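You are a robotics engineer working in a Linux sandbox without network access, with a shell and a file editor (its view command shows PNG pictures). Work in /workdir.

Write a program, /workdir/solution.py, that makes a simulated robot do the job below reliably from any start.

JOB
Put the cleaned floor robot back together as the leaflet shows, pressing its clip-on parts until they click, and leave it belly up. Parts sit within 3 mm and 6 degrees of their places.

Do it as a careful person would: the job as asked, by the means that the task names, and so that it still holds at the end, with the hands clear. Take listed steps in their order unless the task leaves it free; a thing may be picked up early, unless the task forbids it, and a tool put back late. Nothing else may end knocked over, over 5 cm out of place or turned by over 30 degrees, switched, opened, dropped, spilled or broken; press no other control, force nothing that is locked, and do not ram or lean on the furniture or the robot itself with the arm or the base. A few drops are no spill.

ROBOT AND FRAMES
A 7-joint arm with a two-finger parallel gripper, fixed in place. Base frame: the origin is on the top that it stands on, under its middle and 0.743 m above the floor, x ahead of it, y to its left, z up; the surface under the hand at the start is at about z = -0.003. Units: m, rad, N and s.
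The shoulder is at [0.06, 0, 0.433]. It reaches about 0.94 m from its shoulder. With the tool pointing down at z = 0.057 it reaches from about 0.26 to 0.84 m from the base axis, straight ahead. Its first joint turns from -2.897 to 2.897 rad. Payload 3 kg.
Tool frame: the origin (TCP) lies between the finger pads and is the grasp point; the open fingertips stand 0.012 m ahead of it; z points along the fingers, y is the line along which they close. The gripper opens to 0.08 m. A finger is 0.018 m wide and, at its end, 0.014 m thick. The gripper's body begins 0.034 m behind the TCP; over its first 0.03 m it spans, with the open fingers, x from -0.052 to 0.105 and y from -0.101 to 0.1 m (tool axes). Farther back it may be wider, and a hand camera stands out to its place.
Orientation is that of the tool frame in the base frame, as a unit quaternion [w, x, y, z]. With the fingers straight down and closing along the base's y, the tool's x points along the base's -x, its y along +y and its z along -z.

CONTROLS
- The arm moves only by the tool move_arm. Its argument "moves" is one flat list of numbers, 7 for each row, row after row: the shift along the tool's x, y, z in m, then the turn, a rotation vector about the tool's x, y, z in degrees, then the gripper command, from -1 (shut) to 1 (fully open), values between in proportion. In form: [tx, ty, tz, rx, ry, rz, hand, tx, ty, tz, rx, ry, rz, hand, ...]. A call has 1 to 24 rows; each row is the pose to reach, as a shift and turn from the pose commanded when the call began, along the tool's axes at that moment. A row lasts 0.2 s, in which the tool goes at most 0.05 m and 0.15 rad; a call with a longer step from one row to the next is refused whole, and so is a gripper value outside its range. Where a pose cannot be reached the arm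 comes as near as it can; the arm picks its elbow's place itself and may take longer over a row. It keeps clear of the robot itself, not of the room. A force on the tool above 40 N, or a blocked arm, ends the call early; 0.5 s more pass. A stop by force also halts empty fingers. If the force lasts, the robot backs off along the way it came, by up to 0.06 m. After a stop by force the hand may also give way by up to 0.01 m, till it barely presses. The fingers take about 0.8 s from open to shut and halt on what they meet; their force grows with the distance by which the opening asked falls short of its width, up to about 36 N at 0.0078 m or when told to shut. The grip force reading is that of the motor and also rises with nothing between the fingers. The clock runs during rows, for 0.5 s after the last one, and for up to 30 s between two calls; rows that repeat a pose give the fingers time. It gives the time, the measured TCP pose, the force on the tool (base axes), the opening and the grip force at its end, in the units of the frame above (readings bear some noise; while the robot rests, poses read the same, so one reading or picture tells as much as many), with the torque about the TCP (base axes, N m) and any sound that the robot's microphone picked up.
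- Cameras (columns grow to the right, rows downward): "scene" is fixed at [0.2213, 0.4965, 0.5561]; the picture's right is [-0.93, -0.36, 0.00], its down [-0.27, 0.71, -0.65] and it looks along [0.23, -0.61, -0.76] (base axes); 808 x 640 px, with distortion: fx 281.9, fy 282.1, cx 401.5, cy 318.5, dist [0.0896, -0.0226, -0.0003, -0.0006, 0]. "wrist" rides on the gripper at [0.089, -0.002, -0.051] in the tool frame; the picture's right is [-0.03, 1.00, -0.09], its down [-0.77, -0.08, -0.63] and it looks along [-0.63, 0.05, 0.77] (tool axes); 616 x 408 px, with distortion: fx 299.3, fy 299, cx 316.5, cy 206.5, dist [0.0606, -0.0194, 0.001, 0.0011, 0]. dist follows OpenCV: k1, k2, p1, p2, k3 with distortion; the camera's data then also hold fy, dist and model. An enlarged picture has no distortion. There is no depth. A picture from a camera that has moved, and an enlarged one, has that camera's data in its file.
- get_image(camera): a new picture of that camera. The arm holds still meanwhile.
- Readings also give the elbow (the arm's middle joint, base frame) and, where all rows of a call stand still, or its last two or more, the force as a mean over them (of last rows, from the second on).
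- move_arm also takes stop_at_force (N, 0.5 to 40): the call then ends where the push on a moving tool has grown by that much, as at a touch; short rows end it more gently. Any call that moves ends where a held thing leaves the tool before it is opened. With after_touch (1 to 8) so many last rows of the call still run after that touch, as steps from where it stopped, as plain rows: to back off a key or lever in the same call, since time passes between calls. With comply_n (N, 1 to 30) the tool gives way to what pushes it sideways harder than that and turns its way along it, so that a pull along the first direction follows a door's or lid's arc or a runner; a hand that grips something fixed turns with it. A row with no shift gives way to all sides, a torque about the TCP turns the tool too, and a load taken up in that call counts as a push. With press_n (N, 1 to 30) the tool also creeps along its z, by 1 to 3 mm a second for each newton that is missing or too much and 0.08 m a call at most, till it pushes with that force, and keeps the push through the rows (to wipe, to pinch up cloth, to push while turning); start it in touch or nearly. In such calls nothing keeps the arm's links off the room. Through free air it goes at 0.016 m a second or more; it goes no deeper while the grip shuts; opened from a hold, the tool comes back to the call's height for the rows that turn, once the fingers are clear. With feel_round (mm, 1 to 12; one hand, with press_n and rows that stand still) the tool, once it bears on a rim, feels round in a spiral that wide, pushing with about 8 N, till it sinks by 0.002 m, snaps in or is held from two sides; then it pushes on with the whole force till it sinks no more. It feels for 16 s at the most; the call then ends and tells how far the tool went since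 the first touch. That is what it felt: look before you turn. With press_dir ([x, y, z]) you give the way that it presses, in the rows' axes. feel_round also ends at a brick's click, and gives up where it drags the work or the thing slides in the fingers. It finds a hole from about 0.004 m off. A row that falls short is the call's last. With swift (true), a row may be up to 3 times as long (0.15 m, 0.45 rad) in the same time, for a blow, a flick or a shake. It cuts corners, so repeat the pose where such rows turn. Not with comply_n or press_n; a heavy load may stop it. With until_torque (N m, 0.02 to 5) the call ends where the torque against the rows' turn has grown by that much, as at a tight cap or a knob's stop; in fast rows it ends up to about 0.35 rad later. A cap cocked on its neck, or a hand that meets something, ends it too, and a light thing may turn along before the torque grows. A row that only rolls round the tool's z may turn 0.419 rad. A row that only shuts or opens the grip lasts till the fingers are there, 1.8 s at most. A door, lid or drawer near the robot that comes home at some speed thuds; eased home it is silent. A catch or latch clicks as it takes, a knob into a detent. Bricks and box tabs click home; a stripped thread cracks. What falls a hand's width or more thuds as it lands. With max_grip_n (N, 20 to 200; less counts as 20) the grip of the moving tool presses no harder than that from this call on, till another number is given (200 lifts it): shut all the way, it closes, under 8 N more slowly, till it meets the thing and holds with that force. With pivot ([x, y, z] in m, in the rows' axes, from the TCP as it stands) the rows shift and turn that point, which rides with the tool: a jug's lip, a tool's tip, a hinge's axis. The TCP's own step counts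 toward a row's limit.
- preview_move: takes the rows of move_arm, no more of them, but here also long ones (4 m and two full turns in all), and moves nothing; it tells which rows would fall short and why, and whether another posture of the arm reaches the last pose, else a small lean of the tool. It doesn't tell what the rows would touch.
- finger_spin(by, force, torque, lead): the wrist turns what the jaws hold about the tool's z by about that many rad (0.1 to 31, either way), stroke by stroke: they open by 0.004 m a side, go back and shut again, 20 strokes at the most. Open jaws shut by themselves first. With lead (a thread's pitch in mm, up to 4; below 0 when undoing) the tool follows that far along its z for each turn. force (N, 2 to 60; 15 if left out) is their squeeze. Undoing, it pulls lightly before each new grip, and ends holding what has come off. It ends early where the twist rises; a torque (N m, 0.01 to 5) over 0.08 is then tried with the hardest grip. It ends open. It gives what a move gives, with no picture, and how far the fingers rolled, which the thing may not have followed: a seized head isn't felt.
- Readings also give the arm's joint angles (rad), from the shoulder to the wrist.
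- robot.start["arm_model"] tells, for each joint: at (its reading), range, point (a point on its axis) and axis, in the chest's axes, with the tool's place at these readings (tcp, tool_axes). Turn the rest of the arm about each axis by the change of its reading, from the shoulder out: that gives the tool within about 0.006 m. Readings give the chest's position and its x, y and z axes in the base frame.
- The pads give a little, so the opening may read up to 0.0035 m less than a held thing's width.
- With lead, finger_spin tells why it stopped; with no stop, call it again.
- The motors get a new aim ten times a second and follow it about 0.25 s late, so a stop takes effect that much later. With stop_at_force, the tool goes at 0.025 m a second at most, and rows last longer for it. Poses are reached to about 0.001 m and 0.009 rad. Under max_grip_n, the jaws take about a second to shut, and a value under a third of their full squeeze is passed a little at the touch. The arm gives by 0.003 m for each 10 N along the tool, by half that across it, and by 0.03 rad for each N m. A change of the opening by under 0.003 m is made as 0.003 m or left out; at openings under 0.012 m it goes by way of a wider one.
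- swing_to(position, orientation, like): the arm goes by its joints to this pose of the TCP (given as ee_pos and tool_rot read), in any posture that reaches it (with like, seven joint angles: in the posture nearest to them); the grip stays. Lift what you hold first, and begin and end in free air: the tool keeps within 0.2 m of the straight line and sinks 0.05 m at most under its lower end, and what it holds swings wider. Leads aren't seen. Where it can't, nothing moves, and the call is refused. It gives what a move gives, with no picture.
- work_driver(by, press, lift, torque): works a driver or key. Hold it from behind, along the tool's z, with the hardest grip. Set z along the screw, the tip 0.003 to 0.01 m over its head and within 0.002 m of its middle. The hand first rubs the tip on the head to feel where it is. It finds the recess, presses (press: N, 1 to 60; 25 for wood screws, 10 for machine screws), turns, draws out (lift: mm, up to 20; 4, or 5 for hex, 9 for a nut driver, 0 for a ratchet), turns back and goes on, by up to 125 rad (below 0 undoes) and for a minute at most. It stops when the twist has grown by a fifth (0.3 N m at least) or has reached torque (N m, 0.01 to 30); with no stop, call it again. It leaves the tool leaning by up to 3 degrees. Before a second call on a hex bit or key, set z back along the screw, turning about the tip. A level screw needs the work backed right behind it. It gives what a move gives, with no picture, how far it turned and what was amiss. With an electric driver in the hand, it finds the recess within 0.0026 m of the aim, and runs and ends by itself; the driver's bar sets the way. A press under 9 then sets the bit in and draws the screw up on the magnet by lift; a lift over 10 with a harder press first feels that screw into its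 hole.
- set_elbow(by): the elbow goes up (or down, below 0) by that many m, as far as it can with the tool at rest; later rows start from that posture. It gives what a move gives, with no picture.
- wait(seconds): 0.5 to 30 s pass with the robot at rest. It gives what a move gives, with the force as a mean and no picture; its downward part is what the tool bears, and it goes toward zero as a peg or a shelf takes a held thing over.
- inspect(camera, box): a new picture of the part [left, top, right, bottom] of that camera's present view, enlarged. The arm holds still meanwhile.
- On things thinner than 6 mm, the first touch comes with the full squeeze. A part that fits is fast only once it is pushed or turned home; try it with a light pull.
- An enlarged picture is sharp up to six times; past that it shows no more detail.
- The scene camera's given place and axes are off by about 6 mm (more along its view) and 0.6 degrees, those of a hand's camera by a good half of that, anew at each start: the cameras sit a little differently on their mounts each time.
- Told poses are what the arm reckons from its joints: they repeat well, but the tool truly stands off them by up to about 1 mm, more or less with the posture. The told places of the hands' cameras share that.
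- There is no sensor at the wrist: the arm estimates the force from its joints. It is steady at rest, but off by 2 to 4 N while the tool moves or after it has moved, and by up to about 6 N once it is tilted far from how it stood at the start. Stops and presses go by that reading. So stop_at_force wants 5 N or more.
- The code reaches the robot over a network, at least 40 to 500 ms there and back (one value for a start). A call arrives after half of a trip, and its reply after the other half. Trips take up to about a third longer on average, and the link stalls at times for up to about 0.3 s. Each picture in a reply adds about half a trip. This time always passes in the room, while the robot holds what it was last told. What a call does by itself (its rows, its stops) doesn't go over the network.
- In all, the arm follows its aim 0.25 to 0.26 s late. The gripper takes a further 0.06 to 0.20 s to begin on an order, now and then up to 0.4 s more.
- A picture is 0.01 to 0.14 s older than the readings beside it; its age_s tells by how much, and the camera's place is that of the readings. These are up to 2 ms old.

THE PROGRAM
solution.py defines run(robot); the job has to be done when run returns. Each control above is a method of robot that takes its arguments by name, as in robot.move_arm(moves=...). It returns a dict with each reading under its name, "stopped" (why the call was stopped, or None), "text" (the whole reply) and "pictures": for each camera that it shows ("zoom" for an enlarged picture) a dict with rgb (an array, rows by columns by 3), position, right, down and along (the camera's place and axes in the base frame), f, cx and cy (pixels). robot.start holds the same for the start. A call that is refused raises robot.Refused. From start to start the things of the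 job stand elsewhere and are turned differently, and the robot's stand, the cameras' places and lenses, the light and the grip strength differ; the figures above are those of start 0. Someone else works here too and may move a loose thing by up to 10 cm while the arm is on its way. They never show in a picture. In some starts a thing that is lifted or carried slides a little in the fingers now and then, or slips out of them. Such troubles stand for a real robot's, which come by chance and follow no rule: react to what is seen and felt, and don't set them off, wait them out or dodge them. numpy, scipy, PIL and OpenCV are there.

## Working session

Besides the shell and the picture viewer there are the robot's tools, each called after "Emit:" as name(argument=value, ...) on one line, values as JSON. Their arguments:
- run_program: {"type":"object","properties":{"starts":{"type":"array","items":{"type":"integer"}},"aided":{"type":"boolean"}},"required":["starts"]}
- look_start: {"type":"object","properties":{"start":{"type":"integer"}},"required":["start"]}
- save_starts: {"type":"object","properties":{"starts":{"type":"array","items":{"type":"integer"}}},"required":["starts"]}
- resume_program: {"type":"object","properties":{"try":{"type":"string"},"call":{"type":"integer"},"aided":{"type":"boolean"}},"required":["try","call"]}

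Start 0 reads:
time_s: 0.0
ee_pos: [0.287, -0.3972, 0.2717]
tool_rot: [0.0, 0.0, 1.0, 0.0]
contact_force: [0.0, 0.0, 0.0]
moment: [0.0, 0.0, 0.0]
width: 0.08
grasp_force: 0.0
joint angles: [-1.037, 0.005, -0.016, 2.534, 0.0, 0.602, -1.051]
elbow: [0.1021, -0.0729, 0.7491]
chest position: [-0.0, 0.0, 0.4329]
chest axes: [[1.0, -0.0003, 0.0], [0.0003, 1.0, 0.0], [0.0, 0.0, 1.0]]
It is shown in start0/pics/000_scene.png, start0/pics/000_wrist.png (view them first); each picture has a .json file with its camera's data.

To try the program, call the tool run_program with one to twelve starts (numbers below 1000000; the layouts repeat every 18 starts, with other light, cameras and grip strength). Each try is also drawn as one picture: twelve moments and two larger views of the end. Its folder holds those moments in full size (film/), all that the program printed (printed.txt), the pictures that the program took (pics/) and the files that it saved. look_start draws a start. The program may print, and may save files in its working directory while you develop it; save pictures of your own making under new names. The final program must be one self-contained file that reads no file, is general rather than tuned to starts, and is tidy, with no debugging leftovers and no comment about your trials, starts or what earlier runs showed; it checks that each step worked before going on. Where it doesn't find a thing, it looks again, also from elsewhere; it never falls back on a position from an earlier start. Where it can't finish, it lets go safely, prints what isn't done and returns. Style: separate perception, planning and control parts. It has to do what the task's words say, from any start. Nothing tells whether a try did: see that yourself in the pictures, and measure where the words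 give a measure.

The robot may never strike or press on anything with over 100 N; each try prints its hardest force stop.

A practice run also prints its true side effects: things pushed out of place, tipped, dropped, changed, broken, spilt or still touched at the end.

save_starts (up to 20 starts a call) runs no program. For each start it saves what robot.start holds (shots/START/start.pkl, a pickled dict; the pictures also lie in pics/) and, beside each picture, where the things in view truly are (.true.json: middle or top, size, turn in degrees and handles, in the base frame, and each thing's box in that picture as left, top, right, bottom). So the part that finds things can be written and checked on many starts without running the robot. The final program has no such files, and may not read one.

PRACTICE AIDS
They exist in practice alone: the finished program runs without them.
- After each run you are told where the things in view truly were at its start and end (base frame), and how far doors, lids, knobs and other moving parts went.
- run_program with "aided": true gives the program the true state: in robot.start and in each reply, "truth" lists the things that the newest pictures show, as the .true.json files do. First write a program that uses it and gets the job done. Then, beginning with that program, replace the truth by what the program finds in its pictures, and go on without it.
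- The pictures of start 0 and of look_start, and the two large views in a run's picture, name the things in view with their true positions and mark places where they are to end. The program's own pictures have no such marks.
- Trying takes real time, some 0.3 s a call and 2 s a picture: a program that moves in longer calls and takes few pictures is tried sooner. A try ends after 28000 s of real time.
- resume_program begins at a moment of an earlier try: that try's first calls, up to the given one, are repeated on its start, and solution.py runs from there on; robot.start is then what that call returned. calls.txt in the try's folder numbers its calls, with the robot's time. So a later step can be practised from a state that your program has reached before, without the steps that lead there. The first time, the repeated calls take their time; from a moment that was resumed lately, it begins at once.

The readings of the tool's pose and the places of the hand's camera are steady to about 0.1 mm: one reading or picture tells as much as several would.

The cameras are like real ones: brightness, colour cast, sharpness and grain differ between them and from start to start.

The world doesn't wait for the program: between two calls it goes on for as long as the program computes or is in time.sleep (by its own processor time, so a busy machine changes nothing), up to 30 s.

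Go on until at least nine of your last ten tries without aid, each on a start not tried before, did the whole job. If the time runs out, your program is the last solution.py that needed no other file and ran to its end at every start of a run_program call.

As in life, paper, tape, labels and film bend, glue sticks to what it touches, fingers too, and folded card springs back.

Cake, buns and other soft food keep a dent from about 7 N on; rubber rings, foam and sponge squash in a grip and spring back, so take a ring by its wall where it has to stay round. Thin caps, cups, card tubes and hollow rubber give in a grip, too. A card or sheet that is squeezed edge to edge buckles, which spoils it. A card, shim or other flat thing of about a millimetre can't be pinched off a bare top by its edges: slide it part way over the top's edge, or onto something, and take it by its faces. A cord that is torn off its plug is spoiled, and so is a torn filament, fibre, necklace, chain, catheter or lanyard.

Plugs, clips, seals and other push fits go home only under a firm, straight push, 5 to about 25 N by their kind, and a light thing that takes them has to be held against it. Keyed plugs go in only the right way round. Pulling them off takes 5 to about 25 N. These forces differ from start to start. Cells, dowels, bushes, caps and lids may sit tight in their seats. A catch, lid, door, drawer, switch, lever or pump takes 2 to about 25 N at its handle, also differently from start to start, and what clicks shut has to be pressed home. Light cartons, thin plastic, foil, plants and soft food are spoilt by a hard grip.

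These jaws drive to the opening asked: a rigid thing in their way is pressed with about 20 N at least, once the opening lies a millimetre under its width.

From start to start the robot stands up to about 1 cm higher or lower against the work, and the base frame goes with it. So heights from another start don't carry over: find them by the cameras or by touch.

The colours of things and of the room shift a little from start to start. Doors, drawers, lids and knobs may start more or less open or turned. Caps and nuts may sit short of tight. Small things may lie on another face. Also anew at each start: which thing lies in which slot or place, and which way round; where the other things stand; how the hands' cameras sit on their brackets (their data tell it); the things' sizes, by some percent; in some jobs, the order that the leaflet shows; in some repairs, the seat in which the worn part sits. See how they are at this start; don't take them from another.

```bash
cd /workdir; ls -laR . | head -50; cat start0/pics/*.json
```

```text
.:
total 16
drwxr-xr-x  4 agent agent 4096 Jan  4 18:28 .
drwxr-xr-x 22 root  root  4096 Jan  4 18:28 ..
drwxr-xr-x  2 agent agent 4096 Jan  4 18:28 pics
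drwxr-xr-x  3 agent agent 4096 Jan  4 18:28 start0

./pics:
total 8
drwxr-xr-x 2 agent agent 4096 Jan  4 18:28 .
drwxr-xr-x 4 agent agent 4096 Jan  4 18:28 ..

./start0:
total 12
drwxr-xr-x 3 agent agent 4096 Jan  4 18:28 .
drwxr-xr-x 4 agent agent 4096 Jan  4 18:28 ..
drwxr-xr-x 2 agent agent 4096 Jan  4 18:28 pics

./start0/pics:
total 1240
drwxr-xr-x 2 agent agent   4096 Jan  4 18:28 .
drwxr-xr-x 3 agent agent   4096 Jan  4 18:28 ..
-rw-r--r-- 1 agent agent    278 Jan  1  1970 000_scene.json
-rw-r--r-- 1 agent agent 860220 Jan  1  1970 000_scene.png
-rw-r--r-- 1 agent agent    276 Jan  1  1970 000_wrist.json
-rw-r--r-- 1 agent agent 387007 Jan  1  1970 000_wrist.png
{"position": [0.2213, 0.4965, 0.5561], "right": [-0.9337, -0.3582, 0.0], "down": [-0.2716, 0.7081, -0.6518], "along": [0.2334, -0.6085, -0.7584], "f": 281.9, "cx": 401.5, "cy": 318.5, "fy": 282.1, "dist": [0.0896, -0.0226, -0.0003, -0.0006, 0], "model": "radial", "age_s": 0.11}{"position": [0.1975, -0.3987, 0.3234], "right": [0.0272, 0.9956, 0.0902], "down": [0.7751, -0.0779, 0.6271], "along": [0.6313, 0.0528, -0.7738], "f": 299.3, "cx": 316.5, "cy": 206.5, "fy": 299.0, "dist": [0.0606, -0.0194, 0.001, 0.0011, 0], "model": "radial", "age_s": 0.043}
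```

View /workdir/start0/pics/000_scene.png

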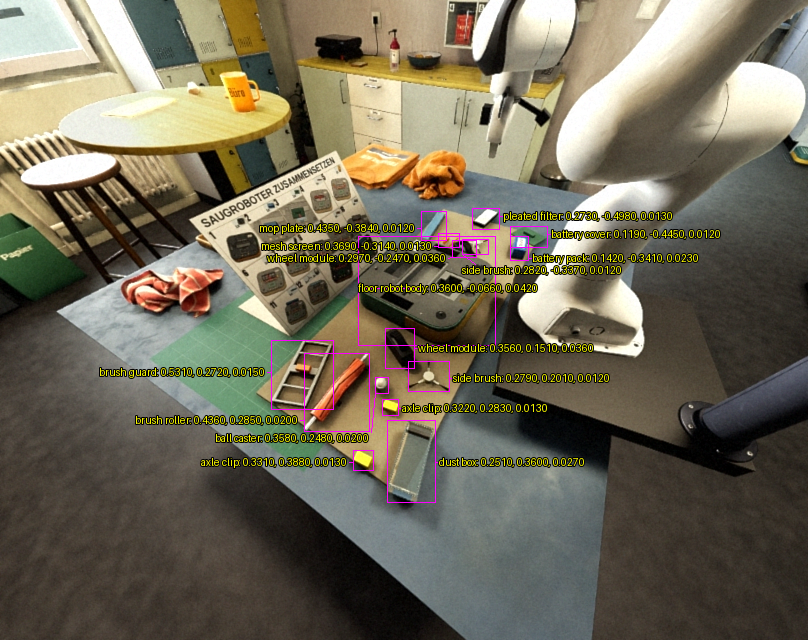

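View /workdir/start0/pics/000_wrist.png

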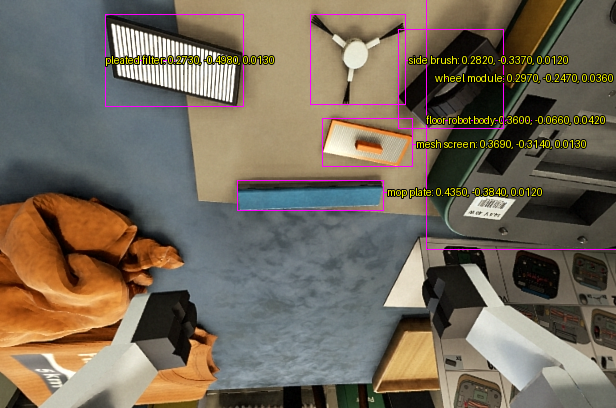

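Emit:
save_starts(starts=[0,1,2,3,4,5,6,7,8,9,10,11,12,13,14,15,16,17])

```text
shots/0: start.pkl, pics/000_scene.true.json, pics/000_wrist.true.json
shots/1: start.pkl, pics/000_scene.true.json, pics/000_wrist.true.json
shots/2: start.pkl, pics/000_scene.true.json, pics/000_wrist.true.json
shots/3: start.pkl, pics/000_scene.true.json, pics/000_wrist.true.json
shots/4: start.pkl, pics/000_scene.true.json, pics/000_wrist.true.json
shots/5: start.pkl, pics/000_scene.true.json, pics/000_wrist.true.json
shots/6: start.pkl, pics/000_scene.true.json, pics/000_wrist.true.json
shots/7: start.pkl, pics/000_scene.true.json, pics/000_wrist.true.json
shots/8: start.pkl, pics/000_scene.true.json, pics/000_wrist.true.json
shots/9: start.pkl, pics/000_scene.true.json, pics/000_wrist.true.json
shots/10: start.pkl, pics/000_scene.true.json, pics/000_wrist.true.json
shots/11: start.pkl, pics/000_scene.true.json, pics/000_wrist.true.json
shots/12: start.pkl, pics/000_scene.true.json, pics/000_wrist.true.json
shots/13: start.pkl, pics/000_scene.true.json, pics/000_wrist.true.json
shots/14: start.pkl, pics/000_scene.true.json, pics/000_wrist.true.json
shots/15: start.pkl, pics/000_scene.true.json, pics/000_wrist.true.json
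shots/16: start.pkl, pics/000_scene.true.json, pics/000_wrist.true.json
shots/17: start.pkl, pics/000_scene.true.json, pics/000_wrist.true.json
```

Emit:
look_start(start=1)

```text
time_s: 0.0
ee_pos: [0.4302, -0.224, 0.3538]
tool_rot: [-0.001, 0.0, 1.0, 0.0]
contact_force: [0.0, 0.0, 0.0]
moment: [0.0, 0.0, 0.0]
width: 0.0801
grasp_force: 0.2
joint angles: [0.262, -0.337, -0.805, 2.539, -0.318, 0.866, -0.304]
elbow: [0.0271, -0.0701, 0.7499]
chest position: [-0.0001, -0.0, 0.4329]
chest axes: [[1.0, 0.0004, 0.0], [-0.0004, 1.0, 0.0], [0.0, 0.0, 1.0]]
pictures: runs/002_start1/pics/000_scene.png, runs/002_start1/pics/000_wrist.png
```

```bash
cd /workdir; ls shots/0 shots/0/pics; cat shots/0/pics/000_scene.true.json; echo; cat shots/0/pics/000_wrist.true.json; python3 -c "
import pickle
d=pickle.load(open('shots/0/start.pkl','rb'))
for k,v in d.items():
    if k!='pictures': print(k,v)
print({k:{a:(b if a!='rgb' else b.shape) for a,b in v.items()} for k,v in d['pictures'].items()})
"; nproc; free -g; python3 -V; pip list 2>/dev/null
```

```text
shots/0:
pics
start.pkl

shots/0/pics:
000_scene.json
000_scene.png
000_scene.true.json
000_wrist.json
000_wrist.png
000_wrist.true.json
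{"time_s": 0.0, "things": [{"name": "floor robot body", "centre": [0.36, -0.066, 0.042], "size": [0.291, 0.291, 0.075], "yaw": -104.0, "tilt": 0, "foot_top_z": [0.004, 0.079], "box": [358, 236, 495, 345]}, {"name": "battery pack", "centre": [0.142, -0.341, 0.023], "size": [0.074, 0.037, 0.037], "yaw": -88.0, "tilt": 0, "foot_top_z": [0.004, 0.041], "box": [510, 236, 528, 260]}, {"name": "brush roller", "centre": [0.436, 0.285, 0.02], "size": [0.193, 0.031, 0.031], "yaw": -101.0, "tilt": 5, "foot_top_z": [0.003, 0.036], "box": [304, 353, 369, 431]}, {"name": "dust box", "centre": [0.251, 0.36, 0.027], "size": [0.107, 0.048, 0.045], "yaw": 92.0, "tilt": 0, "foot_top_z": [0.004, 0.049], "box": [387, 420, 435, 502]}, {"name": "mesh screen", "centre": [0.369, -0.314, 0.013], "size": [0.099, 0.041, 0.017], "yaw": 74.0, "tilt": 0, "foot_top_z": [0.004, 0.022], "box": [438, 233, 459, 247]}, {"name": "pleated filter", "centre": [0.273, -0.498, 0.013], "size": [0.107, 0.048, 0.016], "yaw": 73.0, "tilt": 0, "foot_top_z": [0.004, 0.021], "box": [472, 208, 499, 229]}, {"name": "battery cover", "centre": [0.119, -0.445, 0.012], "size": [0.091, 0.072, 0.015], "yaw": 148.0, "tilt": 0, "foot_top_z": [0.004, 0.019], "box": [510, 226, 547, 247]}, {"name": "brush guard", "centre": [0.531, 0.272, 0.015], "size": [0.153, 0.072, 0.022], "yaw": -80.0, "tilt": 0, "foot_top_z": [0.004, 0.027], "box": [271, 340, 333, 409]}, {"name": "axle clip", "centre": [0.322, 0.283, 0.013], "size": [0.016, 0.029, 0.017], "yaw": 91.0, "tilt": 0, "foot_top_z": [0.004, 0.022], "box": [382, 399, 398, 415]}, {"name": "wheel module", "centre": [0.356, 0.151, 0.036], "size": [0.03, 0.08, 0.064], "yaw": -128.0, "tilt": 0, "foot_top_z": [0.004, 0.068], "box": [385, 328, 414, 368]}, {"name": "side brush", "centre": [0.279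, 0.201, 0.012], "size": [0.075, 0.086, 0.016], "yaw": 47.0, "tilt": 0, "foot_top_z": [0.004, 0.02], "box": [408, 361, 449, 391]}, {"name": "axle clip", "centre": [0.331, 0.388, 0.013], "size": [0.016, 0.029, 0.017], "yaw": 87.0, "tilt": 0, "foot_top_z": [0.004, 0.022], "box": [353, 450, 373, 470]}, {"name": "wheel module", "centre": [0.297, -0.247, 0.036], "size": [0.03, 0.08, 0.064], "yaw": -133.0, "tilt": 0, "foot_top_z": [0.004, 0.068], "box": [452, 240, 476, 257]}, {"name": "side brush", "centre": [0.282, -0.337, 0.012], "size": [0.075, 0.086, 0.016], "yaw": -7.0, "tilt": 0, "foot_top_z": [0.004, 0.02], "box": [462, 239, 488, 254]}, {"name": "ball caster", "centre": [0.358, 0.248, 0.02], "size": [0.027, 0.027, 0.031], "yaw": 102.0, "tilt": 0, "foot_top_z": [0.004, 0.036], "box": [375, 377, 388, 393]}, {"name": "mop plate", "centre": [0.435, -0.384, 0.012], "size": [0.184, 0.031, 0.016], "yaw": -93.0, "tilt": 0, "foot_top_z": [0.004, 0.02], "box": [421, 211, 446, 240]}]}
{"time_s": 0.0, "things": [{"name": "floor robot body", "centre": [0.36, -0.066, 0.042], "size": [0.291, 0.291, 0.075], "yaw": -104.0, "tilt": 0, "foot_top_z": [0.004, 0.079], "box": [426, -6, 637, 249]}, {"name": "battery pack", "centre": [0.142, -0.341, 0.023], "size": [0.074, 0.037, 0.037], "yaw": -88.0, "tilt": 0, "foot_top_z": [0.004, 0.041]}, {"name": "brush roller", "centre": [0.436, 0.285, 0.02], "size": [0.193, 0.031, 0.031], "yaw": -101.0, "tilt": 5, "foot_top_z": [0.003, 0.036]}, {"name": "dust box", "centre": [0.251, 0.36, 0.027], "size": [0.107, 0.048, 0.045], "yaw": 92.0, "tilt": 0, "foot_top_z": [0.004, 0.049]}, {"name": "mesh screen", "centre": [0.369, -0.314, 0.013], "size": [0.099, 0.041, 0.017], "yaw": 74.0, "tilt": 0, "foot_top_z": [0.004, 0.022], "box": [322, 118, 412, 166]}, {"name":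 "pleated filter", "centre": [0.273, -0.498, 0.013], "size": [0.107, 0.048, 0.016], "yaw": 73.0, "tilt": 0, "foot_top_z": [0.004, 0.021], "box": [105, 14, 243, 106]}, {"name": "battery cover", "centre": [0.119, -0.445, 0.012], "size": [0.091, 0.072, 0.015], "yaw": 148.0, "tilt": 0, "foot_top_z": [0.004, 0.019]}, {"name": "brush guard", "centre": [0.531, 0.272, 0.015], "size": [0.153, 0.072, 0.022], "yaw": -80.0, "tilt": 0, "foot_top_z": [0.004, 0.027]}, {"name": "axle clip", "centre": [0.322, 0.283, 0.013], "size": [0.016, 0.029, 0.017], "yaw": 91.0, "tilt": 0, "foot_top_z": [0.004, 0.022]}, {"name": "wheel module", "centre": [0.356, 0.151, 0.036], "size": [0.03, 0.08, 0.064], "yaw": -128.0, "tilt": 0, "foot_top_z": [0.004, 0.068]}, {"name": "side brush", "centre": [0.279, 0.201, 0.012], "size": [0.075, 0.086, 0.016], "yaw": 47.0, "tilt": 0, "foot_top_z": [0.004, 0.02]}, {"name": "axle clip", "centre": [0.331, 0.388, 0.013], "size": [0.016, 0.029, 0.017], "yaw": 87.0, "tilt": 0, "foot_top_z": [0.004, 0.022]}, {"name": "wheel module", "centre": [0.297, -0.247, 0.036], "size": [0.03, 0.08, 0.064], "yaw": -133.0, "tilt": 0, "foot_top_z": [0.004, 0.068], "box": [398, 29, 503, 128]}, {"name": "side brush", "centre": [0.282, -0.337, 0.012], "size": [0.075, 0.086, 0.016], "yaw": -7.0, "tilt": 0, "foot_top_z": [0.004, 0.02], "box": [310, 14, 405, 104]}, {"name": "ball caster", "centre": [0.358, 0.248, 0.02], "size": [0.027, 0.027, 0.031], "yaw": 102.0, "tilt": 0, "foot_top_z": [0.004, 0.036]}, {"name": "mop plate", "centre": [0.435, -0.384, 0.012], "size": [0.184, 0.031, 0.016], "yaw": -93.0, "tilt": 0, "foot_top_z": [0.004, 0.02], "box": [237, 180, 383, 210]}]}stopped None
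text time_s: 0.0
ee_pos: [0.287, -0.3972, 0.2717]
tool_rot: [0.0, 0.0, 1.0, 0.0]
contact_force: [0.0, 0.0, 0.0]
moment: [0.0, 0.0, 0.0]
width: 0.08
grasp_force: 0.0
joint angles: [-1.037, 0.005, -0.016, 2.534, 0.0, 0.602, -1.051]
elbow: [0.1021, -0.0729, 0.7491]
chest position: [-0.0, 0.0, 0.4329]
chest axes: [[1.0, -0.0003, 0.0], [0.0003, 1.0, 0.0], [0.0, 0.0, 1.0]]
time_s 0.0
ee_pos [0.287, -0.3972, 0.2717]
tool_rot [0.0, 0.0, 1.0, 0.0]
contact_force [0.0, 0.0, 0.0]
moment [0.0, 0.0, 0.0]
width 0.08
grasp_force 0.0
joint angles [-1.037, 0.005, -0.016, 2.534, 0.0, 0.602, -1.051]
elbow [0.1021, -0.0729, 0.7491]
chest position [-0.0, 0.0, 0.4329]
chest axes [[1.0, -0.0003, 0.0], [0.0003, 1.0, 0.0], [0.0, 0.0, 1.0]]
arm_model {'at': [-1.03638, 0.00506, -0.01484, 2.53509, 0.00017, 0.60127, -1.05156], 'range': [[-2.86234, 2.86234], [-1.72788, 1.72788], [-2.86234, 2.86234], [0.10472, 3.03687], [-2.86234, 2.86234], [-0.57596, 3.12414], [-3.64774, 2.07694]], 'point': [[0.06, 0.0, 0.0], [0.06, 0.0, 0.0], [0.0608, -0.0014, 0.316], [0.1018, -0.073, 0.3156], [0.2434, -0.3207, 0.0457], [0.2434, -0.3207, 0.0457], [0.2871, -0.3971, -0.0613]], 'axis': [[0.0, 0.0, 1.0], [0.8606, 0.5094, 0.0], [0.0025, -0.0043, 1.0], [0.868, 0.4965, -0.0001], [0.2809, -0.4913, -0.8245], [0.8681, 0.4963, 0.0001], [0.0001, -0.0001, -1.0]], 'slides': [False, False, False, False, False, False, False], 'tcp': [0.2871, -0.3971, -0.1613], 'tool_axes': [[-1.0, -0.0001, -0.0001], [-0.0001, 1.0, -0.0001], [0.0001, -0.0001, -1.0]]}
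{'scene': {'position': array([0.2213, 0.4965, 0.5561]), 'right': array([-0.9337, -0.3582,  0.    ]), 'down': array([-0.2716,  0.7081, -0.6518]), 'along': array([ 0.2334, -0.6085, -0.7584]), 'f': 281.9, 'cx': 401.5, 'cy': 318.5, 'fy': 282.1, 'dist': array([ 0.0896, -0.0226, -0.0003, -0.0006,  0.    ]), 'model': 'radial', 'age_s': 0.11, 'rgb': (640, 808, 3)}, 'wrist': {'position': array([ 0.1975, -0.3987,  0.3234]), 'right': array([0.0272, 0.9956, 0.0902]), 'down': array([ 0.7751, -0.0779,  0.6271]), 'along': array([ 0.6313,  0.0528, -0.7738]), 'f': 299.3, 'cx': 316.5, 'cy': 206.5, 'fy': 299.0, 'dist': array([ 0.0606, -0.0194,  0.001 ,  0.0011,  0.    ]), 'model': 'radial', 'age_s': 0.043, 'rgb': (408, 616, 3)}}
2
               total        used        free      shared  buff/cache   available
Mem:               3           0           3           0           0           3
Swap:              0           0           0
Python 3.13.15
```

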